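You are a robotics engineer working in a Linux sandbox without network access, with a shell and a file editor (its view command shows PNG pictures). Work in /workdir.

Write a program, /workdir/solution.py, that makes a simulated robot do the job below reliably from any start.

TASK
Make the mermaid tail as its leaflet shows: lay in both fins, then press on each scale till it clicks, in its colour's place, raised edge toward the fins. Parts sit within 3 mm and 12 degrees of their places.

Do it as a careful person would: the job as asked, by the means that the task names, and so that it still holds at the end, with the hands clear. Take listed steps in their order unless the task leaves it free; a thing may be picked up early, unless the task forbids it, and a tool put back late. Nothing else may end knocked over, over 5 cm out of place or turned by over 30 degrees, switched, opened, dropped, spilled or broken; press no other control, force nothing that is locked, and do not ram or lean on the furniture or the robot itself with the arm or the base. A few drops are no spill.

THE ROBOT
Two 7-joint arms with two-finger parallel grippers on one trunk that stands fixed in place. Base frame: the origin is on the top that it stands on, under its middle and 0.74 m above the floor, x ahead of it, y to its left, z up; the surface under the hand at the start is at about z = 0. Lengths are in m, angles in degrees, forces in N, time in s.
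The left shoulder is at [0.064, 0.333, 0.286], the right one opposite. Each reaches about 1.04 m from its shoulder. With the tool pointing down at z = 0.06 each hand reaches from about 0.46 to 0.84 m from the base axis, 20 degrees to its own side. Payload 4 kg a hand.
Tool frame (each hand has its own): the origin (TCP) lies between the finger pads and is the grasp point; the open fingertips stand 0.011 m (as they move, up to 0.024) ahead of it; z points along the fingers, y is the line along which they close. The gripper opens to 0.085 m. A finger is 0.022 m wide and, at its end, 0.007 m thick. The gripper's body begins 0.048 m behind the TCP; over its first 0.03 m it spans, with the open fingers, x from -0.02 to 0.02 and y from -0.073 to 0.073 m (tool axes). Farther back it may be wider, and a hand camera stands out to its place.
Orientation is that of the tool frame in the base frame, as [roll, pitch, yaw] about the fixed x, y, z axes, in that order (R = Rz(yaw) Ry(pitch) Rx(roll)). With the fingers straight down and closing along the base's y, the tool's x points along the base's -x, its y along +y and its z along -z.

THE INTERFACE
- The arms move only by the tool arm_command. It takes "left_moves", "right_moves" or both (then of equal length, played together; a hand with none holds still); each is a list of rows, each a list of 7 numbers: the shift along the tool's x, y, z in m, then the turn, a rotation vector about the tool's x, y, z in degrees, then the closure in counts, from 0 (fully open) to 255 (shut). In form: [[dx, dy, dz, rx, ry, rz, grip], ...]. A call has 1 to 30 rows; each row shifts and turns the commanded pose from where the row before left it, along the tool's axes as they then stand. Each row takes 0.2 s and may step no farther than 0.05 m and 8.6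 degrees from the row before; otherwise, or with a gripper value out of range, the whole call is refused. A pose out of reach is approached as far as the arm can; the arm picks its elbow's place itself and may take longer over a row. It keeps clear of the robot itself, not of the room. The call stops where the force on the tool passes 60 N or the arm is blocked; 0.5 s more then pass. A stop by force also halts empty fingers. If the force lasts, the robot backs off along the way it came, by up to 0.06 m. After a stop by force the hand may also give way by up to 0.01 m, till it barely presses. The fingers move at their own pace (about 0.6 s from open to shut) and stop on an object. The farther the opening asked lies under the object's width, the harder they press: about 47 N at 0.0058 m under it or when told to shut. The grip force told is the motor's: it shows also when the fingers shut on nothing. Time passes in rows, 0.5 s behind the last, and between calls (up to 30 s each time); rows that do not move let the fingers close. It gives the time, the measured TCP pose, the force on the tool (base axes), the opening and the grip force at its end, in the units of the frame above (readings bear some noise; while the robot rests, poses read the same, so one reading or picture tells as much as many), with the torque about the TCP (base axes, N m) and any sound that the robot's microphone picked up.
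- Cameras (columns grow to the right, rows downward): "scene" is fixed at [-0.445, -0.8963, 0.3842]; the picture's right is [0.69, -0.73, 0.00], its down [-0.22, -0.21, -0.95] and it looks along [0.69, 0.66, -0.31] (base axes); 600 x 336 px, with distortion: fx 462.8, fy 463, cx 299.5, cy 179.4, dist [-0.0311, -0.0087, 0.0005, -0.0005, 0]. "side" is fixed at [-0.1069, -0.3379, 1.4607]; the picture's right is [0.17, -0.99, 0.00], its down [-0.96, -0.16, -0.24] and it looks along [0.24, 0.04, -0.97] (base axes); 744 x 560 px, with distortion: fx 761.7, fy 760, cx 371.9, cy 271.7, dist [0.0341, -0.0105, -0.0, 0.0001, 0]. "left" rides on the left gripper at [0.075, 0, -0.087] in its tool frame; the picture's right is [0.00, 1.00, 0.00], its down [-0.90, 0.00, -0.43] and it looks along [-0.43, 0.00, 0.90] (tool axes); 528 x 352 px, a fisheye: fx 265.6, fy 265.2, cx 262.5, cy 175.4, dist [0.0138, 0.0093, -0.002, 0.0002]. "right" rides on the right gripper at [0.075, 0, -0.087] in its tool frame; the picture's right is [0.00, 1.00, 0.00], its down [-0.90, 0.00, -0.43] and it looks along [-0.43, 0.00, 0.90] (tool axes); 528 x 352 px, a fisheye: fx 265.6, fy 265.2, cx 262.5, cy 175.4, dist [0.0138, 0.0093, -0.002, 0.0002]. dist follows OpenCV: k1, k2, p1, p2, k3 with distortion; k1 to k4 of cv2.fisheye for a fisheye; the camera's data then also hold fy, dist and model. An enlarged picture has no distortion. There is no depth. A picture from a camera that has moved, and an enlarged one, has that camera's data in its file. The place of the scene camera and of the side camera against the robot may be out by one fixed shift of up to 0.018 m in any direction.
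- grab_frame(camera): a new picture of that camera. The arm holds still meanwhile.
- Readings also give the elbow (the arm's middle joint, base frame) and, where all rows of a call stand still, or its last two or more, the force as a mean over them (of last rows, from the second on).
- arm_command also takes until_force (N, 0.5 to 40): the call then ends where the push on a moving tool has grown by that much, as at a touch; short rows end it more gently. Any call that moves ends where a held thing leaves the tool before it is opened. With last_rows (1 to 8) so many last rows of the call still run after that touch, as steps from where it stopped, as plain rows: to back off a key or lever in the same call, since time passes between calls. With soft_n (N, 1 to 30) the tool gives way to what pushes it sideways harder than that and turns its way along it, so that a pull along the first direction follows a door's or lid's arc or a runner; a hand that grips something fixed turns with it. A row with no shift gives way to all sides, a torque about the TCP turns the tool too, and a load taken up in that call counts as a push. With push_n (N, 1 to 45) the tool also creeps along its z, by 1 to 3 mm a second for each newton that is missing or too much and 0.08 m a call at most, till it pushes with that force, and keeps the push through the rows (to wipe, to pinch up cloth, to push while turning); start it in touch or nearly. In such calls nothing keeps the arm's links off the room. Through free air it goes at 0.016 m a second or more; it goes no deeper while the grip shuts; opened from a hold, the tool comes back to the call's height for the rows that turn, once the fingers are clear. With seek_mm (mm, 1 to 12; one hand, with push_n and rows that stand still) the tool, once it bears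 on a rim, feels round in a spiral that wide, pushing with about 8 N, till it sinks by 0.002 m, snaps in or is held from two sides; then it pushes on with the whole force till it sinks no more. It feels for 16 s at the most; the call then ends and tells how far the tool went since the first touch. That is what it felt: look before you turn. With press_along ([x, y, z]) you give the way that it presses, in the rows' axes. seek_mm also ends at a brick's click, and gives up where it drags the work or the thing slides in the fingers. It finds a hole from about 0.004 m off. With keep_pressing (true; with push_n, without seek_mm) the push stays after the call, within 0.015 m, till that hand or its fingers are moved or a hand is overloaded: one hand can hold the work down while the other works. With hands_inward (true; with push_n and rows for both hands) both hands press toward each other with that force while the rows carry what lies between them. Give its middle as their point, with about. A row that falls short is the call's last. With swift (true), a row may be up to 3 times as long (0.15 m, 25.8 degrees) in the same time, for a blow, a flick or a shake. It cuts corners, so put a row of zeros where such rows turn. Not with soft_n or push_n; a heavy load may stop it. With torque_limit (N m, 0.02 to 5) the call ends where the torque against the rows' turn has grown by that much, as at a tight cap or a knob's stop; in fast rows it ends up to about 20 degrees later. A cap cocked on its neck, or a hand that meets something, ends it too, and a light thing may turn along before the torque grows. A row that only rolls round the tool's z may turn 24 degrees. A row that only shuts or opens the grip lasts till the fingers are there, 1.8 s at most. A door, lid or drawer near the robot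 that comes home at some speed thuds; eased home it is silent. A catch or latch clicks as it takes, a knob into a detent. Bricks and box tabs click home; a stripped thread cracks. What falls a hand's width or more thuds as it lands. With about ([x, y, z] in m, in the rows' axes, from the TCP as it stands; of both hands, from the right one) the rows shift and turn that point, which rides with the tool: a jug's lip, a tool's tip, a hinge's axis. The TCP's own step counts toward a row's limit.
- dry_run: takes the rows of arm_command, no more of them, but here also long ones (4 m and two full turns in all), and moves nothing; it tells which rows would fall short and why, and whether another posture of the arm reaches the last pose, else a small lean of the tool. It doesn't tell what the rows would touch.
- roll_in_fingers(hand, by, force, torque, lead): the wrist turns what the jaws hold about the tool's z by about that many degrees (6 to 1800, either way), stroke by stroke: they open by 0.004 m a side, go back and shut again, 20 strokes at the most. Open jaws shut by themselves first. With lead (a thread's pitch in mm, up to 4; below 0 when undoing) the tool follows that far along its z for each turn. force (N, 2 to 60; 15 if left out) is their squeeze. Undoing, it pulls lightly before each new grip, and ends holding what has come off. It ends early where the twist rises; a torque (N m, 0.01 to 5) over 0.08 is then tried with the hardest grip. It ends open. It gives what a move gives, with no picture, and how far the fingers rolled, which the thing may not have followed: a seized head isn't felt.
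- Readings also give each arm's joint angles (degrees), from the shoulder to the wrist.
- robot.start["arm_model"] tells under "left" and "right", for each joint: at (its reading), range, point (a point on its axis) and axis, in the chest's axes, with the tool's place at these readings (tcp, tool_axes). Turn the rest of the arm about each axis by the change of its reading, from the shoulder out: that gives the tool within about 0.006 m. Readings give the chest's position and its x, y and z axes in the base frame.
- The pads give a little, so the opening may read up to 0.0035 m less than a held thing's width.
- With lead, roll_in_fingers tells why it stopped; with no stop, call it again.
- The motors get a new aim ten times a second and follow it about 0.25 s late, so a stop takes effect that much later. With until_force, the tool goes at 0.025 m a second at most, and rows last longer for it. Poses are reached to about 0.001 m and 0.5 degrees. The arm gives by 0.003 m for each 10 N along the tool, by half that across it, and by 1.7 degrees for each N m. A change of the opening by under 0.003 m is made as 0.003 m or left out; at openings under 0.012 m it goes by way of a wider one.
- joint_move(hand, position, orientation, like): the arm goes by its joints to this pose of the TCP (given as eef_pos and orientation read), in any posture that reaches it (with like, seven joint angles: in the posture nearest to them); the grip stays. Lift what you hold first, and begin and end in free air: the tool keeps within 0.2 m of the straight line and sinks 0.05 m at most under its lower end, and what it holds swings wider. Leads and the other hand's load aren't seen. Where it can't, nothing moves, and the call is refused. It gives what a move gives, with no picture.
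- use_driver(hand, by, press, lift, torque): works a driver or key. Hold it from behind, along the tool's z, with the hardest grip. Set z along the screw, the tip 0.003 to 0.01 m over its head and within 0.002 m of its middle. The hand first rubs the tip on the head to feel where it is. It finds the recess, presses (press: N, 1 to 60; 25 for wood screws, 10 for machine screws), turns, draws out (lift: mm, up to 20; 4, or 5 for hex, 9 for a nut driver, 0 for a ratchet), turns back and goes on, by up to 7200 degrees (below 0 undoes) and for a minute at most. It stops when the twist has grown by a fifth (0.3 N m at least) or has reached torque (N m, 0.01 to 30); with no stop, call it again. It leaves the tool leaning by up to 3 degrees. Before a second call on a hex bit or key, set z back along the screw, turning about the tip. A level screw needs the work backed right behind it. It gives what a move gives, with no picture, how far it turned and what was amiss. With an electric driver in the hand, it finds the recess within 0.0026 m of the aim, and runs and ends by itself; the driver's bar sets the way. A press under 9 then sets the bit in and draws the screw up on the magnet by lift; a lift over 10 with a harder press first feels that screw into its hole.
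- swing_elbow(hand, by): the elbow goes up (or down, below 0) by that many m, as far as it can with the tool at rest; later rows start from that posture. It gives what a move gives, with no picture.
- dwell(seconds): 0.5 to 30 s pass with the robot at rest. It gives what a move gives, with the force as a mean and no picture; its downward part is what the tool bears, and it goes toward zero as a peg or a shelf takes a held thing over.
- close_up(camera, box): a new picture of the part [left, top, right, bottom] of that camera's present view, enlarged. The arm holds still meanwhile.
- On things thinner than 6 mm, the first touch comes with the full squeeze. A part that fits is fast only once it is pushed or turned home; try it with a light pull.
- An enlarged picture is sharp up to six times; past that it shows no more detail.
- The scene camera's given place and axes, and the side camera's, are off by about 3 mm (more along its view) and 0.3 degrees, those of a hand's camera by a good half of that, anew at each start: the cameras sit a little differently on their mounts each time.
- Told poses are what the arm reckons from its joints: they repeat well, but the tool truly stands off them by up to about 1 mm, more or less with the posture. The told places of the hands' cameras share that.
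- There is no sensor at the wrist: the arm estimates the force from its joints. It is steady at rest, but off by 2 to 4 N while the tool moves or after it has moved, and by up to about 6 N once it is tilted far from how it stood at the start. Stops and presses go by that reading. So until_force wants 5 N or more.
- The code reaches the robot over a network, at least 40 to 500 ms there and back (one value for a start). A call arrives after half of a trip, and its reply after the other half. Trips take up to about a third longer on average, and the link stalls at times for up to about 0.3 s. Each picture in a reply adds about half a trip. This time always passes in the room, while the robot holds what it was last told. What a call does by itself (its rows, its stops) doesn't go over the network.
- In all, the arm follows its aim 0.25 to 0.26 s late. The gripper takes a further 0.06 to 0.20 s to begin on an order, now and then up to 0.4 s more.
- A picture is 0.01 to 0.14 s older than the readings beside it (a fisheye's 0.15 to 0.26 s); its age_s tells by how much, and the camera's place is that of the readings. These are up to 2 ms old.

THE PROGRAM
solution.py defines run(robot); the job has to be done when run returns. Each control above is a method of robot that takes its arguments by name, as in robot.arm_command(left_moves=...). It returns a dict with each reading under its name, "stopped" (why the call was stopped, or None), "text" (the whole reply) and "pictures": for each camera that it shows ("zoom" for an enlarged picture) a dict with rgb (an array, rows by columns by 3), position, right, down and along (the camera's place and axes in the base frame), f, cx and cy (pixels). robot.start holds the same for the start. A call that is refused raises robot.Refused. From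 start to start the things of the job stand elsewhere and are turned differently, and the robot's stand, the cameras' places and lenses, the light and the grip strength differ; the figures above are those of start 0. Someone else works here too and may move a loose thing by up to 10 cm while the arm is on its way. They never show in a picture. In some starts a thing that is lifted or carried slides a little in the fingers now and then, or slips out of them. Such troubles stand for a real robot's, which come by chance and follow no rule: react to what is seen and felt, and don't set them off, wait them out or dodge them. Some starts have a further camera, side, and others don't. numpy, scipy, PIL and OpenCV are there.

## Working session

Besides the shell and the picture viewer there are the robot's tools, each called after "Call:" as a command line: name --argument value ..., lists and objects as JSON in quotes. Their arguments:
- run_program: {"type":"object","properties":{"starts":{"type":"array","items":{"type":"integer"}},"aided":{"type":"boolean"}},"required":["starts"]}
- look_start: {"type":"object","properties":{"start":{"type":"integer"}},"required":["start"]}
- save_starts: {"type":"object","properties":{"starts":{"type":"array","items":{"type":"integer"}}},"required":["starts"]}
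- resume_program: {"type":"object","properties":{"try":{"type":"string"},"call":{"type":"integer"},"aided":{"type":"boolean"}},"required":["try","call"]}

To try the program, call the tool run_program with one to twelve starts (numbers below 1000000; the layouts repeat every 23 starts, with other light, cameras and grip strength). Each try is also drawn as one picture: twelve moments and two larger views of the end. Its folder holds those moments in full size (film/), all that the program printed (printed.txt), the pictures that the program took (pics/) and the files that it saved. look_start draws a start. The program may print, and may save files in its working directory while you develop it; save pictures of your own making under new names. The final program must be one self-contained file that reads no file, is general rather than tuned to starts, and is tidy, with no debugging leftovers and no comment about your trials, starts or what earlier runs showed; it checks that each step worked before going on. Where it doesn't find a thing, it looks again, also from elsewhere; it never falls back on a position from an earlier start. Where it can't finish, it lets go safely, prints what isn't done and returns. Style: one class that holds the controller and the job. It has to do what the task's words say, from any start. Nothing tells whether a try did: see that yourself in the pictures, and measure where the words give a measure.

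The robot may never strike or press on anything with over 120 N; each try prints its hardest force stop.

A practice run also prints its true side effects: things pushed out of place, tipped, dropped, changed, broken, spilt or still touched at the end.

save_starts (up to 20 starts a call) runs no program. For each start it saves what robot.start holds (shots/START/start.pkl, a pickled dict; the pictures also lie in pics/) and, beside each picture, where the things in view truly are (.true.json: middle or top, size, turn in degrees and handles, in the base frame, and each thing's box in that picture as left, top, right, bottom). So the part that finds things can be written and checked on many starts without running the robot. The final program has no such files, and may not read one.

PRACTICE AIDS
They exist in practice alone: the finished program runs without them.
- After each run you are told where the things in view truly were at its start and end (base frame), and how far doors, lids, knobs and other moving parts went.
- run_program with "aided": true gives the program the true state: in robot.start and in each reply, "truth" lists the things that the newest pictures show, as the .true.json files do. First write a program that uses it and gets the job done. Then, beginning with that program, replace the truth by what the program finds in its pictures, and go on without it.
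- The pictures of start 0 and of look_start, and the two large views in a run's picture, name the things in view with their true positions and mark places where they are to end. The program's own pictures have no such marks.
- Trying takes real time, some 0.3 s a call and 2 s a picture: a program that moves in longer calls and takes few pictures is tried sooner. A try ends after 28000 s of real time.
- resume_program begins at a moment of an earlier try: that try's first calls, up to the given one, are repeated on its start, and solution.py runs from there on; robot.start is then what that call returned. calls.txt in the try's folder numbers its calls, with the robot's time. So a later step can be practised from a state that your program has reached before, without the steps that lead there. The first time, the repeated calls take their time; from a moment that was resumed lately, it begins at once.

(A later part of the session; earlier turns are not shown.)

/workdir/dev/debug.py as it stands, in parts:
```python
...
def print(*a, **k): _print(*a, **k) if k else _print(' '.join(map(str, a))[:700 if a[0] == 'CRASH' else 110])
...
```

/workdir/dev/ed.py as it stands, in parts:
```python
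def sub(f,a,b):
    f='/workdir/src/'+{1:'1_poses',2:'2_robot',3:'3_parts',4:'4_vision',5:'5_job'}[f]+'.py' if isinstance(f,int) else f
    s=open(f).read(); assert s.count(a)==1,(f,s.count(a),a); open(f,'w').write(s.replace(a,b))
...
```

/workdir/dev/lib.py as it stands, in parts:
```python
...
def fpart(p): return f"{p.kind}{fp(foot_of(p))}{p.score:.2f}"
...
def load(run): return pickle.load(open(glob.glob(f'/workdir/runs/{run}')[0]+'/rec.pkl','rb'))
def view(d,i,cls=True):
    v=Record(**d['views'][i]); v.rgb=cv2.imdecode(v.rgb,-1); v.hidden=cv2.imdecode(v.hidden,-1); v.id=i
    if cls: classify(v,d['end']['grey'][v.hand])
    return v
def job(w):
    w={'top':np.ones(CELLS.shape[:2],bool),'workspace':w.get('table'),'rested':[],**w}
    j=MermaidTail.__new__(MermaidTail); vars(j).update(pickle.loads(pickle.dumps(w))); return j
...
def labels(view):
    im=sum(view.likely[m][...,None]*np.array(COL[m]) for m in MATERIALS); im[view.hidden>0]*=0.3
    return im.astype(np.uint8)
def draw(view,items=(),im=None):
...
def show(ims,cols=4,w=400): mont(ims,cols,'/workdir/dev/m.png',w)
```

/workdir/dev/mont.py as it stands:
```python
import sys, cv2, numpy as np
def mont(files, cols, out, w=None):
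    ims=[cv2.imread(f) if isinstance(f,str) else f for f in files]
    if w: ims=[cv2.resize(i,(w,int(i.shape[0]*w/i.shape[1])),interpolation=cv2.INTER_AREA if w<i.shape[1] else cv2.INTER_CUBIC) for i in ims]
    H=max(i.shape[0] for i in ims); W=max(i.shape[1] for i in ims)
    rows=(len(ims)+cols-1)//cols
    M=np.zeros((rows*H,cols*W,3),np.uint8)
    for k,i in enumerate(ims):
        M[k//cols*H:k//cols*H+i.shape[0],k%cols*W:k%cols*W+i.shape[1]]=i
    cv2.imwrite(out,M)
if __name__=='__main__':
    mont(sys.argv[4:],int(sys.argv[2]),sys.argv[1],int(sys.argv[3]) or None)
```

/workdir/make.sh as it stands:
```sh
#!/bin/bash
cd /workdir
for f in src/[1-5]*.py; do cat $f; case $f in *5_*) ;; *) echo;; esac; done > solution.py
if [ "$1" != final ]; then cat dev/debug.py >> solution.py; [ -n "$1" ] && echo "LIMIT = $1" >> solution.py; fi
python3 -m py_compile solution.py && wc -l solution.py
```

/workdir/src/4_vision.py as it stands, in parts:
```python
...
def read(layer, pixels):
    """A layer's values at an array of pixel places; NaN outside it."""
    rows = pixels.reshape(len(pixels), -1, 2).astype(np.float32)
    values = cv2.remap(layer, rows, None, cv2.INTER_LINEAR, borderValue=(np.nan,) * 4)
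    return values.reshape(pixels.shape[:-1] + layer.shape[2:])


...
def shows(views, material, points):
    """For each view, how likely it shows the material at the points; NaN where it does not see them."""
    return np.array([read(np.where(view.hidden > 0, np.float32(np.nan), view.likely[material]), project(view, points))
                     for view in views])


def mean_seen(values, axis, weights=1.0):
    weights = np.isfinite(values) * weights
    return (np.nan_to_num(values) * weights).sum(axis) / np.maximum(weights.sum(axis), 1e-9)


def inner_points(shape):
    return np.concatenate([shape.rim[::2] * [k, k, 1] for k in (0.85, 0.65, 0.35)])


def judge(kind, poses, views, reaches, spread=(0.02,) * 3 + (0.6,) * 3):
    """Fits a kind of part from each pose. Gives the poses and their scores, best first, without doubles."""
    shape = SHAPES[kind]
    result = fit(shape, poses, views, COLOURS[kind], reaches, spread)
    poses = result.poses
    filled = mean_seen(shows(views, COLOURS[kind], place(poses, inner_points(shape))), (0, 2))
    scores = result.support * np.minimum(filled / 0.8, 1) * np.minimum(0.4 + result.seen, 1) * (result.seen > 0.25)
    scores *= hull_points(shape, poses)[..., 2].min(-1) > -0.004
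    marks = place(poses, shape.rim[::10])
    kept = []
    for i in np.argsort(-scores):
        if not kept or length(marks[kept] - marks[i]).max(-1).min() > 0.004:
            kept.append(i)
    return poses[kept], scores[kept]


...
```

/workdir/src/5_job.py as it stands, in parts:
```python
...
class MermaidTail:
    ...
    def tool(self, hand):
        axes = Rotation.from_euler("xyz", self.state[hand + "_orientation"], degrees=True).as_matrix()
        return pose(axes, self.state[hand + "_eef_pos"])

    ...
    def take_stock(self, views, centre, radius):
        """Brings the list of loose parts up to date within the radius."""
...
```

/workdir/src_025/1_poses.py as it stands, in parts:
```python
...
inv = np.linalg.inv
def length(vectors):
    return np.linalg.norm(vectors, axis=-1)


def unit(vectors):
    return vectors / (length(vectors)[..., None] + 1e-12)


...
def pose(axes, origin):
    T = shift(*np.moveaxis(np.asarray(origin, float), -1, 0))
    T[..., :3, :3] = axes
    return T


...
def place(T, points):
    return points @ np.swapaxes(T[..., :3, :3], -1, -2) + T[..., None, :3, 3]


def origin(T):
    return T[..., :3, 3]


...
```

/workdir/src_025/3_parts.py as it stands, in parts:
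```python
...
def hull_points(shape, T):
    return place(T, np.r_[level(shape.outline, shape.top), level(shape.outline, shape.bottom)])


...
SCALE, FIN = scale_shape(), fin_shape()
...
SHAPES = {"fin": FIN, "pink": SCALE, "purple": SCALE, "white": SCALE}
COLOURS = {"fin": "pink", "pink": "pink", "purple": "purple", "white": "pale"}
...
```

```bash
cd /workdir && cat src/1_poses.py src/2_robot.py src/3_parts.py
```

```text
"""Builds the mermaid tail: lays both fins into the form, then presses on the scales row by row.

Lengths are in metres, angles in degrees, poses are 4 x 4 matrices in the base frame.
"""
from types import SimpleNamespace as Record

import cv2
import numpy as np
from scipy import ndimage
from scipy.optimize import least_squares
from scipy.spatial.transform import Rotation

# ---------------------------------------------------------------------------------------- Poses

inv = np.linalg.inv


def length(vectors):
    return np.linalg.norm(vectors, axis=-1)


def unit(vectors):
    return vectors / (length(vectors)[..., None] + 1e-12)


def turn(axis, degrees):
    """Turns about a coordinate axis."""
    angle = np.radians(np.asarray(degrees, float))
    i, j = {"x": (1, 2), "y": (2, 0), "z": (0, 1)}[axis]
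    T = np.tile(np.eye(4), angle.shape + (1, 1))
    T[..., i, i] = T[..., j, j] = np.cos(angle)
    T[..., j, i] = np.sin(angle)
    T[..., i, j] = -np.sin(angle)
    return T


def shift(x=0.0, y=0.0, z=0.0):
    offset = np.stack(np.broadcast_arrays(x, y, z), -1)
    T = np.tile(np.eye(4), offset.shape[:-1] + (1, 1))
    T[..., :3, 3] = offset
    return T


def pose(axes, origin):
    T = shift(*np.moveaxis(np.asarray(origin, float), -1, 0))
    T[..., :3, :3] = axes
    return T


def nudge(step):
    """The pose change for a shift and a rotation vector (radians), given as six numbers."""
    return pose(Rotation.from_rotvec(step[..., 3:]).as_matrix(), step[..., :3])


def place(T, points):
    return points @ np.swapaxes(T[..., :3, :3], -1, -2) + T[..., None, :3, 3]


def origin(T):
    return T[..., :3, 3]


def heading(T):
    return np.degrees(np.arctan2(T[..., 1, 0], T[..., 0, 0]))


def angle_between(a, b):
    return np.degrees(np.arccos(np.clip((unit(a) * unit(b)).sum(-1), -1, 1)))


def every(*values):
    """All combinations of the values, as one flat array for each."""
    return [grid.ravel() for grid in np.meshgrid(*values, indexing="ij")]


def level(points, z):
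    return np.c_[points[:, :2], np.full(len(points), z)]


def balls(centres, radius=0.0):
    """Obstacles are rows of x, y, z and radius."""
    return np.c_[centres, np.full(len(centres), radius)]


def placed_balls(T, obstacles):
    return np.c_[place(T, obstacles[:, :3]), obstacles[:, 3]]


def apart(a, b):
    """The level distance between points."""
    return length(a[..., :2] - b[..., :2])


UP = np.array([0.0, 0.0, 1.0])
DOWN = turn("y", 180)
NOTHING = np.zeros((0, 4))

# ------------------------------------------------------------------------------------ The robot

HANDS = ("left", "right")
SWIVELS = np.array([0.0, -15, 15, -35, 35])
ARM_RADIUS = 0.055
TRAVEL_HEIGHT = 0.11
MOST_SLANT = 62
GRAZE = 0.0025  # the fingers may brush a flat top, so it counts as this much lower
# The camera pole between the arms, as balls (x, y, z, radius): foot, neck, shaft and bracket.
POLE = np.r_[[[0, 0, 0, 0.053], [0, 0, 0.02, 0.053], [0, 0, 0.06, 0.04]],
             np.linspace([-0.015, 0, 0.13, 0.03], [-0.07, 0, 0.4, 0.03], 8),
             np.c_[tuple(every(np.linspace(-0.04, 0.062, 7), [-0.015, 0.015], [0.1], [0.019]))]]


def arm_geometry(model, chest):
    """The arm's links when it stands straight up, unwound from the told model."""
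    T, points, signs = np.eye(4), [], []
    for point, axis, angle in zip(np.array(model["point"]), np.array(model["axis"]), model["at"]):
        points.append(place(T, point)[0])
        signs.append(np.sign((T[:3, :3] @ axis).sum()))
        back = Rotation.from_rotvec(-unit(axis) * angle, degrees=True).as_matrix()
        T = T @ pose(back, point - back @ point)
    tcp = place(T, np.array(model["tcp"]))[0]
    shoulder = np.array([*points[0][:2], points[1][2]])
    return Record(shoulder=shoulder + chest, signs=np.array(signs), range=np.array(model["range"]),
                  offset=points[2][1] - shoulder[1], jog=points[5][1] - points[2][1],
                  upper=points[3][2] - points[1][2], fore=points[5][2] - points[3][2], hand=tcp[2] - points[5][2])


def forward(arm, joints):
    """Elbow, wrist and tool pose at these joint angles."""
    a = np.moveaxis(joints * arm.signs, -1, 0)
    elbow = (shift(*arm.shoulder) @ turn("z", a[0]) @ turn("y", a[1]) @ shift(y=arm.offset) @ turn("z", a[2])
             @ shift(0, arm.jog, arm.upper) @ turn("y", a[3]))
    wrist = elbow @ shift(z=arm.fore) @ turn("z", a[4]) @ turn("y", a[5])
    return origin(elbow), origin(wrist), wrist @ turn("z", a[6] + 180) @ shift(z=arm.hand)


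def postures(arm, tools):
    """Elbow-up joint angles for each tool pose and each swivel of the upper arm; NaN where there are none."""
    to = (origin(tools) - tools[..., :3, 2] * arm.hand - arm.shoulder)[..., None, :]
    a3 = np.radians(SWIVELS) + 0 * to[..., 0]
    c3, s3 = np.cos(a3), np.sin(a3)
    rest = arm.offset ** 2 + arm.jog ** 2 + arm.upper ** 2 + arm.fore ** 2 + 2 * arm.offset * arm.jog * c3
    by_cos, by_sin = 2 * arm.upper * arm.fore, 2 * arm.offset * arm.fore * s3
    with np.errstate(invalid="ignore"):
        a4 = np.arctan2(by_sin, by_cos) + np.arccos(((to ** 2).sum(-1) - rest) / np.hypot(by_cos, by_sin))
        ux = c3 * arm.fore * np.sin(a4) - s3 * arm.jog
        uy = s3 * arm.fore * np.sin(a4) + c3 * arm.jog + arm.offset
        uz = arm.upper + arm.fore * np.cos(a4)
        a2 = np.arccos(to[..., 2] / np.hypot(ux, uz)) - np.arctan2(ux, uz)
    a1 = np.arctan2(to[..., 1], to[..., 0]) - np.arctan2(uy, np.cos(a2) * ux + np.sin(a2) * uz)
    a1, a2, a3, a4 = np.degrees([a1, a2, a3, a4])
    forearm = turn("z", a1) @ turn("y", a2) @ turn("z", a3) @ turn("y", a4)
    M = np.swapaxes(forearm[..., :3, :3], -1, -2) @ tools[..., None, :3, :3]
    a5, a6, a7 = np.degrees([np.arctan2(M[..., 1, 2], M[..., 0, 2]), np.arccos(np.clip(M[..., 2, 2], -1, 1)),
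                             np.arctan2(-M[..., 2, 1], M[..., 2, 0])])
    return (np.stack([a1, a2, a3, a4, a5, a6, a7], -1) * arm.signs + 180) % 360 - 180


def strain(arm, joints):
    """How awkward postures are: near a stop, a stretched elbow, a straight wrist or the pole; infinite beyond."""
    outward = joints[..., 0] * arm.signs[0] * np.sign(arm.shoulder[1])
    room = np.minimum(joints - arm.range[:, 0], arm.range[:, 1] - joints).min(-1)
    room = np.min([room, np.abs(joints[..., 3]) - 15, np.abs(joints[..., 5]) - 8, 125 - outward, 103 + outward], 0)
    return np.where(room > 2.5, 3 * np.maximum(15 - room, 0) + 0.4 * np.abs(joints[..., 2]), np.inf)


def backed_off(tools):
    """The tool poses drawn back along the fingers up to the height for travel."""
    rise = np.maximum(TRAVEL_HEIGHT - tools[..., 2, 3], 0.04)
    return tools @ shift(z=-rise / np.maximum(-tools[..., 2, 2], 0.3))


def approaches(arm, tools):
    """For each tool pose, the cost of coming down to it and the joint angles to begin from."""
    low, high = postures(arm, tools), postures(arm, backed_off(tools))
    slant = angle_between(tools[:, :3, 2], -UP)[:, None]
    cost = (strain(arm, low) + strain(arm, high)) / 2 + np.maximum(slant - 20, 0)
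    cost = np.where((np.abs(low - high).max(-1) < 60) & (slant < MOST_SLANT), cost, np.inf)
    return cost.min(1), high[np.arange(len(tools)), cost.argmin(1)]


def arm_balls(arm, joints):
    """Balls that cover an arm from its foot to its gripper's body."""
    elbow, wrist, tool = forward(arm, joints)
    knots = [arm.shoulder * [1, 1, 0], arm.shoulder, elbow, wrist, place(tool, -0.12 * UP)[0]]
    return balls(np.concatenate([np.linspace(a, b, 12) for a, b in zip(knots, knots[1:])]), ARM_RADIUS)


def fingertip(width):
    """How far the fingertips stand ahead of the TCP at this opening."""
    return np.sqrt(0.0571 ** 2 - (width / 2 - 0.0055) ** 2) - 0.032


def hand_boxes(width):
    """Lower and upper corners of boxes that cover the half of a hand toward its +y, in the tool frame."""
    tip, gap = fingertip(width), width / 2
    return np.array([[[-0.011, gap, tip - 0.04], [0.011, gap + 0.0068, tip]],
                     [[-0.011, gap, tip - 0.04], [0.011, gap + 0.0135, tip - 0.0065]],
                     [[-0.02, gap, -0.09], [0.02, gap + 0.032, tip - 0.036]],
                     [[-0.02, -0.01, -0.09], [0.02, 0.05, -0.048]],
                     [[-0.055, -0.01, -0.17], [0.1, 0.05, -0.08]],
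                     [[-0.047, -0.01, -0.3], [0.047, 0.047, -0.17]]])


def box_corners(boxes):
    return boxes[:, np.array(every([0, 1], [0, 1], [0, 1])).T, [0, 1, 2]]


def clearance(tools, width, obstacles):
    """The least gap between the hand at each tool pose and the table or the balls."""
    boxes = hand_boxes(width)
    corners = box_corners(boxes).reshape(-1, 3)
    gaps = place(tools, np.r_[corners, corners * [1, -1, 1]])[..., 2].min(-1) + GRAZE
    points = place(inv(tools), obstacles[:, :3]).astype(np.float32)
    points[..., 1] = np.abs(points[..., 1])
    for low, high in boxes.astype(np.float32):
        outside = np.maximum(low - points, points - high)
        distance = length(np.maximum(outside, 0)) + np.minimum(outside.max(-1), 0) - obstacles[:, 3]
        gaps = np.minimum(gaps, distance.min(-1, initial=np.inf))
    return gaps

# ------------------------------------------------------------------------------------ The things

# The leaflet's rows of scales, from the fins on.
PATTERN = [["purple"],
           ["white", "white"],
           ["white", "pink", "white"],
           ["purple", "pink", "pink", "purple"],
           ["pink", "white", "pink"],
           ["purple", "pink", "pink", "purple"]]


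def slab(outline, top, bottom, spacing, straight=0.0):
    """A flat shape: evenly spaced points on the top edge of an anticlockwise outline, their tangents, and its top.

    Sides shorter than `straight` only stand for rounded corners and get no points.
    """
    sides = np.roll(outline, -1, 0) - outline
    ends = np.cumsum(length(sides))
    along = np.arange(spacing / 2, ends[-1], spacing)
    i = np.searchsorted(ends, along)
    rim = outline[i] + sides[i] - unit(sides[i]) * (ends[i] - along)[:, None]
    keep = length(sides[i]) > straight
    grid = np.c_[tuple(every(*map(np.arange, outline.min(0), outline.max(0), [spacing] * 2)))]
    inside = [cv2.pointPolygonTest(outline.astype(np.float32), tuple(point), True) > spacing / 3 for point in grid]
    return Record(outline=outline, top=top, bottom=bottom, rim=level(rim[keep], top), face=level(grid[inside], top),
                  tangents=level(unit(sides[i[keep]]), 0), edge=level(rim, top))


def hull_points(shape, T):
    return place(T, np.r_[level(shape.outline, shape.top), level(shape.outline, shape.bottom)])


def rectangle(x0, x1, y0, y1):
    return np.array([[x0, y0], [x1, y0], [x1, y1], [x0, y1]])


def grasp_set(grips, height, bites, sides):
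    """Tool poses in a part's frame that pinch its rim, leaning by various angles about the closing line.

    A grip is the closing direction, the middle's x, the width, a cost, and whether it serves to put the part in.
    A bite is how far the fingertips reach past the rim's middle; from a shallow one the rim may slip.
    A leaning finger takes the rim with its lower corner. A side is 0 for the top and 180 for the underside.
    """
    leans = [0, -8, 8, -16, 16, -26, 26, -36, 36, -46, 46, -56, 56]
    side, i, flip, lean, bite = every(sides, range(len(grips)), [0, 180], leans, bites)
    closing, x, width, cost, direct = np.array(grips, float)[i].T
    corner = np.minimum(np.abs(lean) * 0.0003, 0.0095 - bite)
    depth = bite + (0.011 - corner) * np.sin(np.radians(np.abs(lean))) / 2
    tools = (turn("x", side) @ shift(x, 0, height) @ turn("z", closing + flip - 90) @ DOWN @ turn("y", lean)
             @ shift(corner * np.sign(lean), 0, bite - fingertip(width)))
    return Record(tools=tools, width=width, direct=(direct > 0) & (np.abs(lean) < 40) & (side == 0),
                  cost=cost + 1.5 * np.abs(lean) + 60000 * np.maximum(max(bites) - depth, 0))


def tilt(degrees, toward):
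    return turn("z", toward) @ turn("y", degrees) @ turn("z", -toward)


def scale_shape():
    """A scale's plate, with x toward its round, raised edge; the hub stands under it."""
    arc = np.radians(np.linspace(-115, 115, 60))
    disc = np.c_[0.003 + 0.022 * np.cos(arc), 0.022 * np.sin(arc)]
    shape = slab(np.r_[disc, [[-0.02495, 0.0069], [-0.02495, -0.0069]]], 0.0025, -0.0025, 0.0037)
    shape.rest, shape.overturned = shift(z=0.0111) @ turn("y", -14), shift(z=0.005) @ turn("x", 180)
    shape.seated, shape.perched = 0.0014, 0.0055  # how far above its place it rests around the peg, and on top of it
    hub = place(inv(shape.rest), level(disc[::6] * 0.25, 0))
    shape.solid = balls(np.r_[shape.face + 0.001 * UP, shape.edge, shape.edge - 0.005 * UP, hub])
    sideways = [(closing, 0.003, 0.0435, 30 + abs(closing - 90), False) for closing in range(60, 121, 15)]
    shape.grasps = grasp_set([(0, 0, 0.05, 0, True)] + sideways, 0, [0.002, 0.003, 0.0042], [0, 180])
    # Ways to put it down, each with its cost. Let go on its rim, it falls over on to its hub.
    shape.stances = [(0, shape.rest), (60, shift(z=0.002) @ shape.rest)]
    for cost, degrees, lift in ((300, 30, 0), (400, 72, 0), (420, 76, 0), (440, 72, 0.006), (460, 76, 0.006)):
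        shape.stances += [(cost, shift(z=lift - place(T, shape.solid[:, :3])[:, 2].min()) @ T)
                          for T in tilt(degrees, np.arange(0, 360, 90))]
    shape.stances.append((900, shape.overturned))
    return shape


def fin_shape():
    """A fin, with x toward its pointed end."""
    arc = np.radians(np.arange(0, 360, 3))
    shape = slab(np.c_[0.0497 * np.cos(arc), 0.023 * np.sin(arc) * (1 - 0.24 * np.cos(arc))], 0.009, 0, 0.0043)
    shape.rest = np.eye(4)
    shape.seated, shape.perched = 0.0002, 0.003  # how far above its place it rests within the ring, and on top of it
    shape.solid = balls(np.r_[shape.face + 0.002 * UP, shape.edge])
    grips = [(90, -0.01, 0.047, 0, True), (90, -0.02, 0.046, 40, True), (90, 0.002, 0.046, 40, True)]
    shape.grasps = grasp_set(grips, 0.006, [0.002], [0])
    shape.stances = [(0, shape.rest), (60, shift(z=0.005))]
    return shape


def form_shape():
    """The form, with x toward the fins, and the places on it in the order in which they are filled."""
    half = np.array([[-162, 89], [-160, 95.5], [-153, 98.5], [-63, 100.2], [-50, 98], [-38, 92], [53, 34], [82, 79],
                     [89.5, 87], [101, 90.8], [149, 97.2], [157, 94.5], [157.8, 86], [128.8, 0]]) / 1000
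    shape = slab(np.r_[half, half[-2::-1] * [1, -1]][::-1], 0.014, 0, 0.004, straight=0.02)
    shape.places = [Record(name=f"fin {n}", kind="fin", foot=shift(0.1051, 0.05 * side, shape.top) @ turn("z", 42 * side))
                    for n, side in ((1, 1), (2, -1))]
    for row, colours in enumerate(PATTERN):
        for n, colour in enumerate(colours):
            foot = shift(0.04 - 0.034 * row, (n - (len(colours) - 1) / 2) * 0.047, shape.top)
            shape.places.append(Record(name=f"{colour} scale {n + 1} of row {row + 1}", kind=colour, foot=foot))
    rings = [place(spot.foot, level(FIN.edge * 1.06, 0.003)) for spot in shape.places[:2]]
    pegs = np.array([origin(spot.foot) + 0.003 * UP for spot in shape.places[2:]])
    shape.solid = np.r_[balls(np.concatenate([shape.face, shape.edge] + rings) - GRAZE * UP), balls(pegs, 0.003)]
    return shape


def board_shape():
    shape = slab(rectangle(-0.104, 0.104, -0.104, 0.104), 0.012, 0, 0.004)
    pins = np.c_[tuple(every([-0.075, 0, 0.075], [-0.075, 0, 0.075], [0.0145]))]
    shape.solid = np.r_[balls(np.r_[shape.face, shape.edge] - GRAZE * UP), balls(pins, 0.003)]
    return shape


def leaflet_shape():
    """The leaning leaflet, from the middle of its lower edge, with x toward its back and the wall behind it."""
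    face = place(turn("y", -60), level(np.c_[tuple(every(np.linspace(0, 0.3, 26), np.linspace(-0.21, 0.21, 36)))], 0))
    wall = np.c_[tuple(every([0.25], np.arange(-1, 1, 0.05), np.arange(0, 0.6, 0.05)))]
    foot = np.c_[tuple(every(np.arange(0, 0.17, 0.015), [-0.21, 0.21], [0]))]
    return Record(solid=np.r_[balls(np.r_[face, foot], 0.006), balls(wall, 0.04)], hull=np.r_[face, foot])


SCALE, FIN = scale_shape(), fin_shape()
FORM, BOARD, LEAFLET = form_shape(), board_shape(), leaflet_shape()
SHAPES = {"fin": FIN, "pink": SCALE, "purple": SCALE, "white": SCALE}
COLOURS = {"fin": "pink", "pink": "pink", "purple": "purple", "white": "pale"}


def foot_of(part):
    """The pose of a part's underside, which is level when it stands as it should."""
    return part.pose @ inv(SHAPES[part.kind].rest)


def solid_of(part):
    return placed_balls(part.pose, SHAPES[part.kind].solid)


def covers(upper, lower):
    """Whether the one part would be caught if the other were lifted straight up."""
    if apart(origin(upper.pose), origin(lower.pose)) > 0.1 or upper is lower:
        return False
    a, b = solid_of(upper)[:, None], solid_of(lower)[None]
    near = apart(a, b) < 0.0025
    return near.sum() > 2 and (a[..., 2] - b[..., 2])[near].mean() > 0
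```

```bash
cd /workdir && cat dev/lib.py dev/debug.py dev/sm.py dev/a9.py dev/b6.py dev/ed.py; ls; ls runs 2>/dev/null | tail -3
```

```text
import sys,pickle,glob,warnings,time
sys.path.insert(0,'/workdir/dev')
exec(''.join(open(f).read() for f in sorted(glob.glob('/workdir/src/[1-5]*.py'))))
from mont import mont
np.set_printoptions(precision=2,suppress=True,linewidth=190)
def fp(T): return f"[{T[0,3]*1e3:.1f} {T[1,3]*1e3:.1f} {T[2,3]*1e3:.1f} y{heading(T):.1f} t{angle_between(T[:3,2],UP):.1f}]"
def fpart(p): return f"{p.kind}{fp(foot_of(p))}{p.score:.2f}"
def fd(T): return f"{origin(T)*1e3} {Rotation.from_matrix(T[:3,:3]).as_rotvec(degrees=True)}"
def load(run): return pickle.load(open(glob.glob(f'/workdir/runs/{run}')[0]+'/rec.pkl','rb'))
def view(d,i,cls=True):
    v=Record(**d['views'][i]); v.rgb=cv2.imdecode(v.rgb,-1); v.hidden=cv2.imdecode(v.hidden,-1); v.id=i
    if cls: classify(v,d['end']['grey'][v.hand])
    return v
def job(w):
    w={'top':np.ones(CELLS.shape[:2],bool),'workspace':w.get('table'),'rested':[],**w}
    j=MermaidTail.__new__(MermaidTail); vars(j).update(pickle.loads(pickle.dumps(w))); return j
COL=dict(table=(90,90,90),white=(255,255,255),pink=(150,120,255),purple=(200,0,150),teal=(200,220,100),wood=(60,160,220),other=(0,0,255))
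def labels(view):
    im=sum(view.likely[m][...,None]*np.array(COL[m]) for m in MATERIALS); im[view.hidden>0]*=0.3
    return im.astype(np.uint8)
def draw(view,items=(),im=None):
    im=view.rgb[:,:,::-1].copy() if im is None else im
    for it in items:
        shape,T,txt=it if isinstance(it,tuple) else (SHAPES[it.kind],it.pose,f"{getattr(it,'score',0):.2f}")
        if (place(inv(view.camera),origin(T))[0,2])<0.02: continue
        uv=project(view,place(T,level(shape.outline,shape.top)))
        cv2.polylines(im,[(np.clip(uv,-3e3,3e3)*16).astype(np.int32)],True,(0,255,0),1,cv2.LINE_AA,4)
        if txt: cv2.putText(im,txt,tuple(int(x) for x in np.clip(project(view,origin(T)[None])[0],-999,999)-[25,0]),0,0.6,(0,0,0),2)
    cv2.putText(im,str(view.id),(5,25),0,0.8,(0,255,255),2)
    return im
def show(ims,cols=4,w=400): mont(ims,cols,'/workdir/dev/m.png',w)


# ---- debugging wrapper (development only)
import time, pickle, functools, traceback, os
np.set_printoptions(precision=1, suppress=True, linewidth=200)
LOG = open('log.txt', 'w'); REC = []; T0 = time.time(); DEPTH = [0]
def log(*a): print(f'{time.time()-T0:5.0f}', ' ' * DEPTH[0], *a, file=LOG, flush=True)
def fp(T): return f"[{T[0,3]*1e3:.1f} {T[1,3]*1e3:.1f} {T[2,3]*1e3:.1f} y{heading(T):.1f} t{angle_between(T[:3,2],UP):.1f}]"
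def fpart(p): return f"{p.kind}{fp(foot_of(p))}{p.score:.2f}"
def fd(T): return f"{origin(T)*1e3} {Rotation.from_matrix(T[:3,:3]).as_rotvec(degrees=True)}"
def world(j): return {k: pickle.loads(pickle.dumps(v)) for k, v in vars(j).items() if k not in ('robot', 'lens', 'state', 'ncall') and not callable(v)} | {'state': {k: v for k, v in j.state.items() if k not in ('pictures', 'text')}}
class Debug(MermaidTail):
    ncall = 0
    def call(self, control, **k):
        try: ok = super().call(control, **k)
        except self.robot.Refused as e:
            log('REFUSED', e, k); raise
        self.ncall += 1
        extra = [l for l in self.state['text'].split('\n') if l and not l.startswith(('t:', 'left_', 'right_', 'chest', 'left joints', 'right joints'))]
        extra = [l.split('; the comm')[0] for l in extra if 'as much as was asked' not in l]
        if extra: log('#', self.ncall, self.state['t'], str(extra)[:200])
        return ok
    def snap(self, hand, point, radius):
        v = super().snap(hand, point, radius); self.ncall += 1
        v.id = len(REC); REC.append(dict(call=self.ncall, rgb=cv2.imencode('.png', v.rgb)[1], hidden=cv2.imencode('.png', v.hidden)[1], point=point, radius=radius, held=self.held and pickle.loads(pickle.dumps(self.held)), **{k: getattr(v, k) for k in ('f', 'centre', 'hand', 'tool', 'camera', 'distance')}))
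        return v
    def travel(self, hand, goal):
        ok = super().travel(hand, goal)
        if not ok: log('TRAVEL FAILED', hand, self.joints(hand), goal)
        elif np.abs(self.joints(hand) - goal).max() > 15: log('odd posture', self.joints(hand), goal)
        return ok
    def find_fixtures(self, views):
        ok = super().find_fixtures(views); log('fixtures', [v.id for v in views], ok and fp(self.form), 'leaflet', fp(self.leaflet), [fp(b) for b in self.boards]); return ok
    def calibrate_cameras(self):
        m = dict(self.mount); super().calibrate_cameras(); log('calibrated', fp(self.form), [fd(inv(m[h]) @ self.mount[h]) for h in HANDS], 'views to', len(REC))
    def take_stock(self, views, centre, radius):
        old = list(self.loose); t = time.time(); STOCK.append(dict(ids=[v.id for v in views], centre=centre, radius=radius, world=world(self)))
        super().take_stock(views, centre, radius)
        log('stock', len(STOCK) - 1, [v.id for v in views], centre * 1e3, f'{time.time()-t:.1f}s', *[fpart(p) for p in self.loose if not any(p is o for o in old)], 'missing', self.missing())
    def next_move(self, spot):
        t = time.time(); WORLDS.append((self.ncall, spot.name, world(self))); p = super().next_move(spot)
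        log('== plan', len(WORLDS) - 1, 'call', self.ncall, spot.name, p and f"{p.hand} {fpart(p.part)} cost {p.cost:.0f} direct {p.direct} closing {heading(p.grasp @ turn('z', 90)):.0f} lean {angle_between(p.grasp[:3,2], -UP):.0f} slant {angle_between((p.part.pose@p.grasp)[:3,2], -UP):.0f}", f'{time.time()-t:.1f}s'); return p
    def pick(self, plan):
        ok = super().pick(plan); log('pick', ok or 'FAILED', self.state[plan.hand + '_width']); return ok
    def measure_hold(self):
        g = self.held.grasp; super().measure_hold(); log('hold', len(REC) - 1, self.held.grasp is not g or 'FAILED', fd(g @ inv(self.held.grasp)))
    def refind_form(self, hand):
        log('REFIND'); super().refind_form(hand)
    def follow_form(self, view, *a):
        ok = super().follow_form(view, *a); log('form', view.id, ok or 'FAILED', fp(self.form)); return ok
    def lower(self, goal):
        h = self.held; d = super().lower(goal); log('lower', f'{d*1e3:.1f}', 'err', (origin(self.tool(h.hand)) - origin(goal @ h.grasp))[:2] * 1e3, 'F', np.array(self.state[h.hand + '_ft_force'])); return d
    def let_go(self, goal):
        kind = self.held.part.kind; super().let_go(goal)
        for p in self.loose:
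            if apart(origin(p.pose), origin(goal)) < 0.02 and p.kind == kind: log('lies', fd(SHAPES[p.kind].rest @ inv(goal) @ foot_of(p)))
    def press(self, spot):
        self.peak = 0; ok = super().press(spot); log('press', ok or 'FAILED', f'{self.peak:.0f} N'); return ok
    def move(self, hand, *legs, **k):
        ok = super().move(hand, *legs, **k); self.peak = max(getattr(self, 'peak', 0), self.state[hand + '_ft_force'][2]); return ok
    def search_near(self, hand, point):
        log('SEARCH NEAR', point * 1e3); super().search_near(hand, point)
    def fill(self, spot):
        if len(self.laid) >= LIMIT: raise RuntimeError('limit')
        super().fill(spot)
_print = print
def print(*a, **k): _print(*a, **k) if k else _print(' '.join(map(str, a))[:700 if a[0] == 'CRASH' else 110])
STOCK = []; WORLDS = []; LIMIT = 99
def run(robot):
    j = Debug(robot)
    try: j.run()
    except Exception: log(traceback.format_exc()); print('CRASH', traceback.format_exc()[-600:])
    pickle.dump(dict(views=REC, stock=STOCK, worlds=WORLDS, end=world(j)), open('rec.pkl', 'wb'))
    print('laid', len(j.laid), f'{time.time()-T0:.0f}s real')
import sys,glob,re
for r in sorted(glob.glob(f'/workdir/runs/{sys.argv[1]}_start*')):
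    L=open(r+'/log.txt').read().split('\n')
    c=lambda p:sum(bool(re.search(p,l)) for l in L)
    F=[int(x) for l in L for x in re.findall(r'press True (\d+)',l)]
    print(r.split('/')[-1],'t',L[-2][:5].strip(),'plans',c('== plan'),'relay',c('direct False'),'lowers',c(' lower '),'pressed',len(F),max(F,default=0),'|',*[f'{k}:{c(p)}' for k,p in dict(noplan=r'== plan .* None',pickF='pick FAILED',holdF='hold .* FAILED',formF='form .* FAILED',pressF='press FAILED',travF='TRAVEL F',refused='REFUSED',left='left the tool',search='SEARCH',heard='heard: (?!snap)',stop=r'stopped(?!.*left the tool)',odd='odd posture',crash='Traceback').items() if c(p)])
exec(open('/workdir/dev/lib.py').read())
# replay stocks: compare with the logged result
import re
def replay(r,ks=None,quiet=False):
    d=load(r); L=[l for l in open(f'/workdir/runs/{r}/log.txt') if ' stock ' in l]; out=[]
    for k in (ks or range(len(d['stock']))):
        s=d['stock'][k]; j=job(s['world']); vs=[view(d,i) for i in s['ids']]; old=list(j.loose); t=time.time()
        j.take_stock(vs,s['centre'],s['radius']); new=[p for p in j.loose if not any(p is o for o in old)]
        hc=[hole_contrast(sorted([p.pose,p.pose@turn('x',180)],key=lambda T:T[2,2])[0],vs) for p in new if p.kind!='fin']
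        n=len(re.findall(r'\]0\.\d\d|\]1\.00',L[k]))
        if not quiet or n!=len(new) or max(hc,default=0)>0.1 or any(p.pose[2,2]<0.5 for p in new): print(r,k,f'{time.time()-t:.1f}s',n,*map(fpart,new),np.array(hc))
        out+=hc
    return out
if __name__=='__main__':
    if sys.argv[1]=='q':
        for r in sys.argv[2:]: h=replay(r,None,True); print(r,len(h),np.percentile(h,[50,90,100]))
    else: replay(sys.argv[1],[int(a) for a in sys.argv[2:]])
exec(open('/workdir/dev/lib.py').read())
import re
for r in sys.argv[1:]:
    d=load(r); log=open(f'/workdir/runs/{r}/log.txt').read().split('\n'); L=[l for l in log if ' stock ' in l]; D=[]
    F=[l for l in log if 'fixtures' in l][0]; ids=eval(re.search(r'\[[\d, ]+\]',F).group())
    j=job(d['stock'][0]['world']); j.loose=[]; j.leaflet=shift(0.5); old=j.stray.copy(); vs=[view(d,i) for i in ids]
    j.find_fixtures(vs); j.chart(vs,np.zeros(3),2)
    print(r,F[F.index(']')+1:][:200]); print('   now',fp(j.form),'leaflet',fp(j.leaflet),[fp(b) for b in j.boards],'white cells',(old==3).sum(),(j.stray==3).sum())
    for k in range(len(d['stock'])):
        s=d['stock'][k]; j=job(s['world']); vs=[view(d,i) for i in s['ids']]; old=list(j.loose)
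        j.take_stock(vs,s['centre'],s['radius']); new=[p for p in j.loose if not any(p is o for o in old)]
        was=[(m[0],np.array(m[1:4],float),float(m[4]),float(m[5]),float(m[6])) for m in re.findall(r'(\w+)\[(\S+) (\S+) (\S+) y(\S+) t(\S+)\](\d\.\d\d)',L[k])]
        bad=len(was)!=len(new)
        for p in new:
            e=min([length(w[1]-origin(foot_of(p))*1e3) for w in was if w[0]==p.kind],default=99); D.append(min(e,5)); bad|=e>1.5
        if bad: print('  ',k,'was',L[k].split('s ',1)[1][:200],'\n      now',*map(fpart,new))
    print('   diffs',np.percentile(D,[50,90,99]),flush=True)
def sub(f,a,b):
    f='/workdir/src/'+{1:'1_poses',2:'2_robot',3:'3_parts',4:'4_vision',5:'5_job'}[f]+'.py' if isinstance(f,int) else f
    s=open(f).read(); assert s.count(a)==1,(f,s.count(a),a); open(f,'w').write(s.replace(a,b))
def between(f,a,b,new):
    f='/workdir/src/'+{1:'1_poses',2:'2_robot',3:'3_parts',4:'4_vision',5:'5_job'}[f]+'.py' if isinstance(f,int) else f
    s=open(f).read(); assert s.count(a)==1,(f,s.count(a),a); i=s.index(a); j=s.index(b,i+1); open(f,'w').write(s[:i]+new+s[j:])
__pycache__
dev
make.sh
pics
runs
shots
solution.py
src
src_020
src_023
src_025
start0
026_start461
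026_start694
026_start926
```

```bash
cd /workdir && grep -n "white\[2[01]" runs/026_start1159/log.txt | cut -c1-260 | head -20; grep -n "fixtures" runs/026_start1159/log.txt | cut -c1-400
```

```text
115:  723  stock 37 [108, 107] [ 169.5 -312.9   11.1] 0.4s white[169.5 -312.6 0.0 y137.4 t0.0]0.96 white[213.8 -332.3 30.6 y6.0 t61.4]0.77 missing 0
118:  737  stock 38 [110, 109] [ 169.5 -312.6   11.1] 0.4s white[169.7 -312.8 0.0 y137.0 t0.0]0.99 white[215.8 -329.9 38.8 y-5.7 t69.8]0.85 missing 0
120:  738  == plan 13 call 467 white scale 3 of row 3 right white[215.8 -329.9 38.8 y-5.7 t69.8]0.85 cost 957 direct False closing -90 lean 124 slant 40 1.0s
124:  762  stock 40 [114, 113] [ 169.9 -312.8   11.1] 0.4s white[169.5 -312.8 0.0 y137.3 t0.0]0.94 white[213.7 -338.4 29.8 y-75.6 t75.2]0.82 missing 0
127:  775  stock 41 [116, 115] [ 169.5 -312.8   11.1] 0.4s white[169.6 -312.8 0.0 y137.0 t0.0]0.99 white[210.6 -328.7 36.2 y72.3 t96.8]0.77 missing 0
129:  776  == plan 16 call 485 white scale 3 of row 3 right white[210.6 -328.7 36.2 y72.3 t96.8]0.77 cost 1384 direct False closing -75 lean 124 slant 43 0.9s
2:   45  fixtures [0, 1, 2, 3, 4, 5, 6, 7] [266.0 -26.9 0.0 y-93.4 t0.0] leaflet [545.0 12.0 0.0 y0.0 t0.0] ['[303.5 -324.0 0.0 y0.0 t0.0]', '[307.2 313.8 0.0 y89.9 t0.0]']
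```

```bash
cd /workdir && cat > dev/c1.py <<'E'
exec(open('/workdir/dev/lib.py').read())
d=load('026_start1159'); ims=[]
for k in (37,38):
    s=d['stock'][k]; j=job(s['world']); vs=[view(d,i) for i in s['ids']]; old=list(j.loose)
    j.take_stock(vs,s['centre'],s['radius']); new=[p for p in j.loose if not any(p is o for o in old)]
    print(*map(fpart,new),[ (hull_points(SHAPES[p.kind],p.pose)[:,2].min(),p.pose[2,3]) for p in new])
    vs=[view(d,i) for i in s['ids']]
    for v in vs: ims+= [draw(v,new),draw(v,new,labels(v))]
show(ims,4,400)
E
python3 dev/c1.py
```

```text
white[169.5 -312.6 0.0 y137.4 t0.0]0.96 white[213.8 -332.3 30.6 y6.0 t61.4]0.77 [(np.float64(0.002638309389098299), np.float64(0.0111)), (np.float64(0.010833560645312438), np.float64(0.035917132697982516))]
white[169.7 -312.8 0.0 y137.0 t0.0]0.99 white[215.8 -329.9 38.8 y-5.7 t69.8]0.85 [(np.float64(0.002638309389098299), np.float64(0.0111)), (np.float64(0.01739849715828675), np.float64(0.04267375700677579))]
```

View /workdir/dev/m.png

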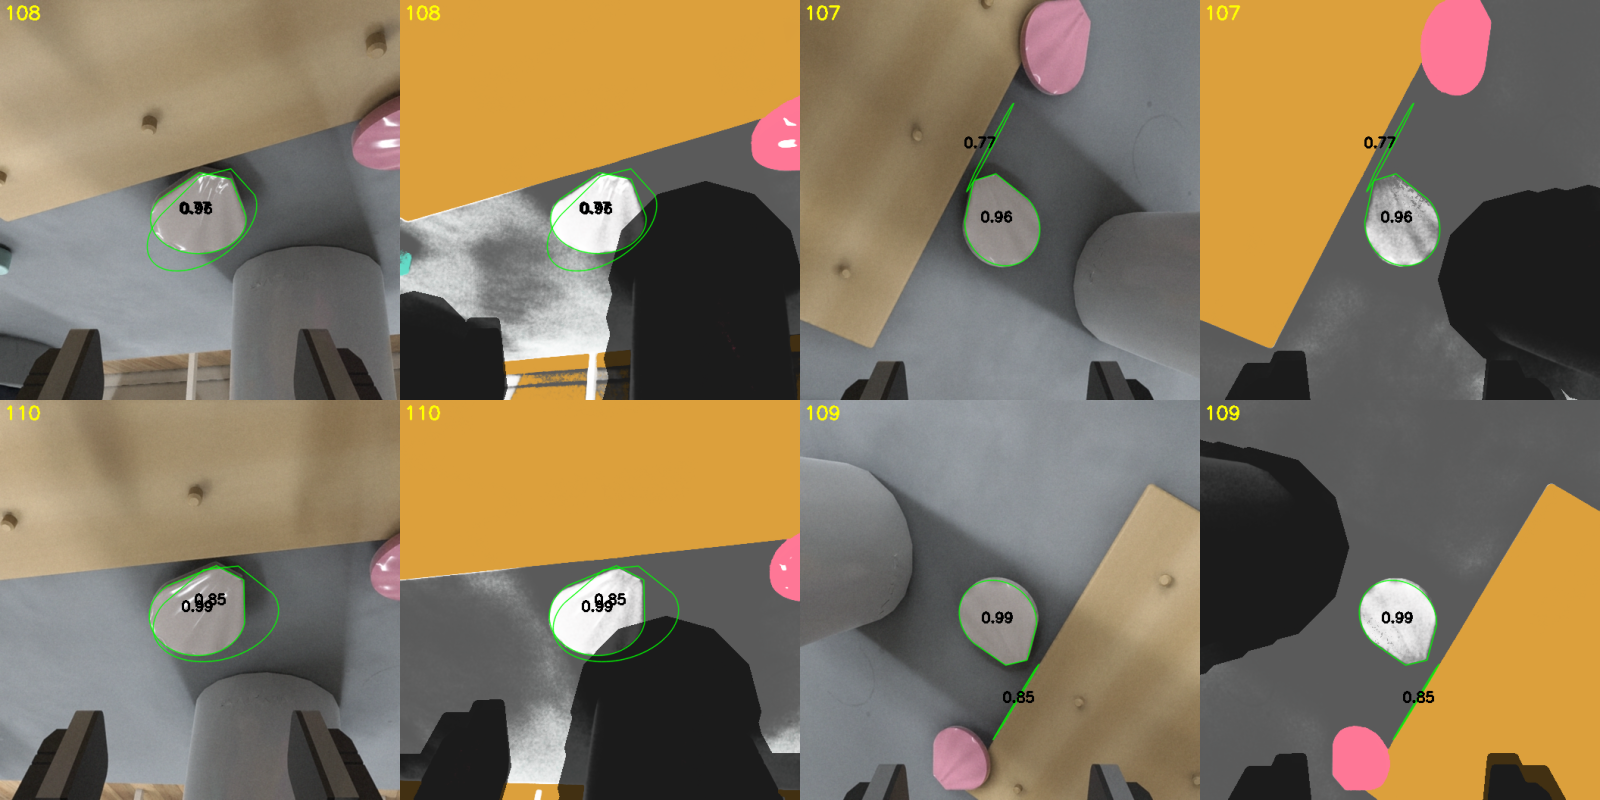

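```bash
cd /workdir && cat > dev/c2.py <<'E'
exec(open('/workdir/dev/lib.py').read())
# face in sight for each accepted part
_rwu=right_way_up; OUT=[]
def right_way_up(T,views):
    eyes=np.array([origin(v.camera) for v in views])
    facing=np.abs(unit(place(inv(T),eyes))[...,2])
    col=shows(views,'pink',place(T[None],inner_points(SCALE)))
    OUT.append((float((np.isfinite(col).mean(2)[:,0]*facing).sum()),T))
    return _rwu(T,views)
allv=[]
for r in sys.argv[1:]:
    d=load(r)
    for k,s in enumerate(d['stock']):
        OUT.clear(); j=job(s['world']); vs=[view(d,i) for i in s['ids']]; old=list(j.loose)
        j.take_stock(vs,s['centre'],s['radius']); new=[p for p in j.loose if not any(p is o for o in old)]
        for v,T in OUT:
            kept=[p for p in new if length(origin(p.pose)-origin(T))<0.005]
            allv.append(v)
            if v<0.5 and kept: print(r,k,f'{v:.2f}',fpart(kept[0]),flush=True)
print(np.percentile(allv,[1,5,50]))
E
(timeout 550 python3 dev/c2.py 026_start1159 026_start2084 026_start1853 > /tmp/a.txt 2>&1 &  timeout 550 python3 dev/c2.py $(cd runs; ls -d 024_* | head -3) > /tmp/b.txt 2>&1; wait); cat /tmp/a.txt /tmp/b.txt | cut -c1-150
```

```text
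026_start1159 37 0.06 white[213.8 -332.3 30.6 y6.0 t61.4]0.77
026_start1159 38 0.10 white[215.8 -329.9 38.8 y-5.7 t69.8]0.85
026_start1159 40 0.14 white[213.7 -338.4 29.8 y-75.6 t75.2]0.82
026_start1159 41 0.12 white[210.6 -328.7 36.2 y72.3 t96.8]0.77
026_start2084 3 0.25 purple[485.6 251.7 27.1 y124.7 t97.8]0.71
026_start2084 9 0.18 purple[434.8 46.9 33.7 y93.3 t69.4]0.75
026_start2084 60 0.40 purple[482.6 250.2 29.6 y109.3 t91.6]0.76
026_start2084 100 0.44 purple[485.0 258.5 23.0 y-121.8 t67.8]0.73
026_start2084 151 0.49 purple[485.3 250.3 33.3 y-142.7 t96.9]0.70
026_start2084 169 0.46 purple[441.4 62.2 19.9 y-101.4 t52.4]0.70
[0.13 0.67 1.72]
024_start13 66 0.20 white[340.2 -445.8 24.9 y-157.4 t73.2]0.79
[1.07 1.35 1.7 ]
```

```bash
cd /workdir/dev && python3 - <<'E'
from ed import *
sub(4,'''    filled = mean_seen(shows(views, COLOURS[kind], place(poses, inner_points(shape))), (0, 2))
    scores = result.support * np.minimum(filled / 0.8, 1) * np.minimum(0.4 + result.seen, 1) * (result.seen > 0.25)
    scores *= hull_points(shape, poses)[..., 2].min(-1) > -0.004
''','''    colour = shows(views, COLOURS[kind], place(poses, inner_points(shape)))
    facing = np.abs(unit(place(inv(poses), np.array([origin(view.camera) for view in views])))[..., 2])
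    in_sight = (result.seen > 0.25) & ((np.isfinite(colour).mean(2) * facing.T).mean(0) > 0.15)
    scores = result.support * np.minimum(mean_seen(colour, (0, 2)) / 0.8, 1) * np.minimum(0.4 + result.seen, 1)
    scores *= in_sight & (hull_points(shape, poses)[..., 2].min(-1) > -0.004)
''')
E
cd /workdir && cat > dev/c3.py <<'E'
exec(open('/workdir/dev/lib.py').read())
# face in sight for held parts
V=[]
for r in sorted(glob.glob('/workdir/runs/026_*')):
    d=load(r.split('/')[-1])
    for i,v in enumerate(d['views']):
        if v['held'] and v['radius']<0.08:
            v=view(d,i,False); v.likely={'x':np.ones(v.hidden.shape,np.float32)}; h=v.held; T=v.tool@inv(h.grasp); sh=SHAPES[h.part.kind]
            col=shows([v],'x',place(T[None],inner_points(sh)))
            V.append(np.isfinite(col).mean()*abs(unit(place(inv(T),origin(v.camera)[None]))[0,2]))
print(len(V),np.percentile(V,[0,1,5,50]))
d=load('024_start13'); ims=[]
s=d['stock'][66]; j=job(s['world']); vs=[view(d,i) for i in s['ids']]; old=list(j.loose)
j.take_stock(vs,s['centre'],s['radius']); new=[p for p in j.loose if not any(p is o for o in old)]
print(*map(fpart,new))
vs=[view(d,i) for i in s['ids']]
for v in vs: ims+= [draw(v,new),draw(v,new,labels(v))]
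show(ims,4,400)
E
python3 dev/c3.py; python3 dev/a9.py 026_start1159 37 38 40 41; grep "stock 66 " runs/024_start13/log.txt
```

```text
257 [0.25 0.32 0.5  0.81]
pink[314.7 -454.9 0.0 y-62.4 t0.0]0.97
026_start1159 37 0.4s 2 white[169.5 -312.6 0.0 y137.4 t0.0]0.96 [0.02]
026_start1159 38 0.3s 2 white[169.7 -312.8 0.0 y137.0 t0.0]0.99 [0.02]
026_start1159 40 0.4s 2 white[169.5 -312.8 0.0 y137.3 t0.0]0.94 [0.02]
026_start1159 41 0.4s 2 white[169.6 -312.8 0.0 y137.0 t0.0]0.99 [0.01]
 1647  stock 66 [193, 192] [ 314.2 -454.2   11.1] 0.6s pink[314.7 -454.9 0.0 y-62.4 t0.0]0.97 white[340.2 -445.8 24.9 y-157.4 t73.2]0.79 missing 0
```

View /workdir/dev/m.png

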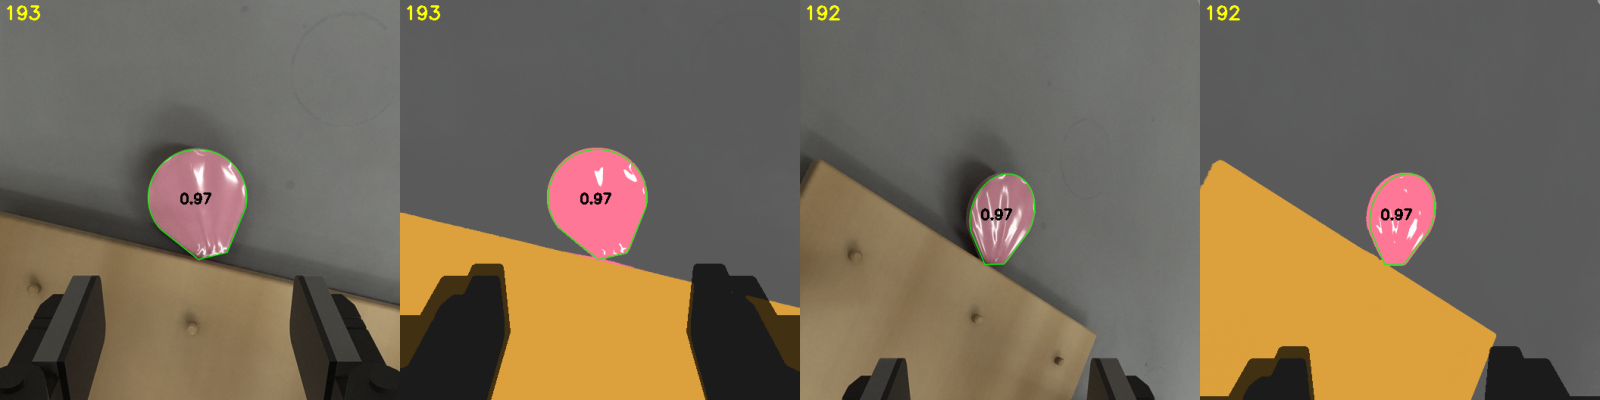

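```bash
cd /workdir && ./make.sh && cp -r src src_027
```

```text
1585 solution.py
```

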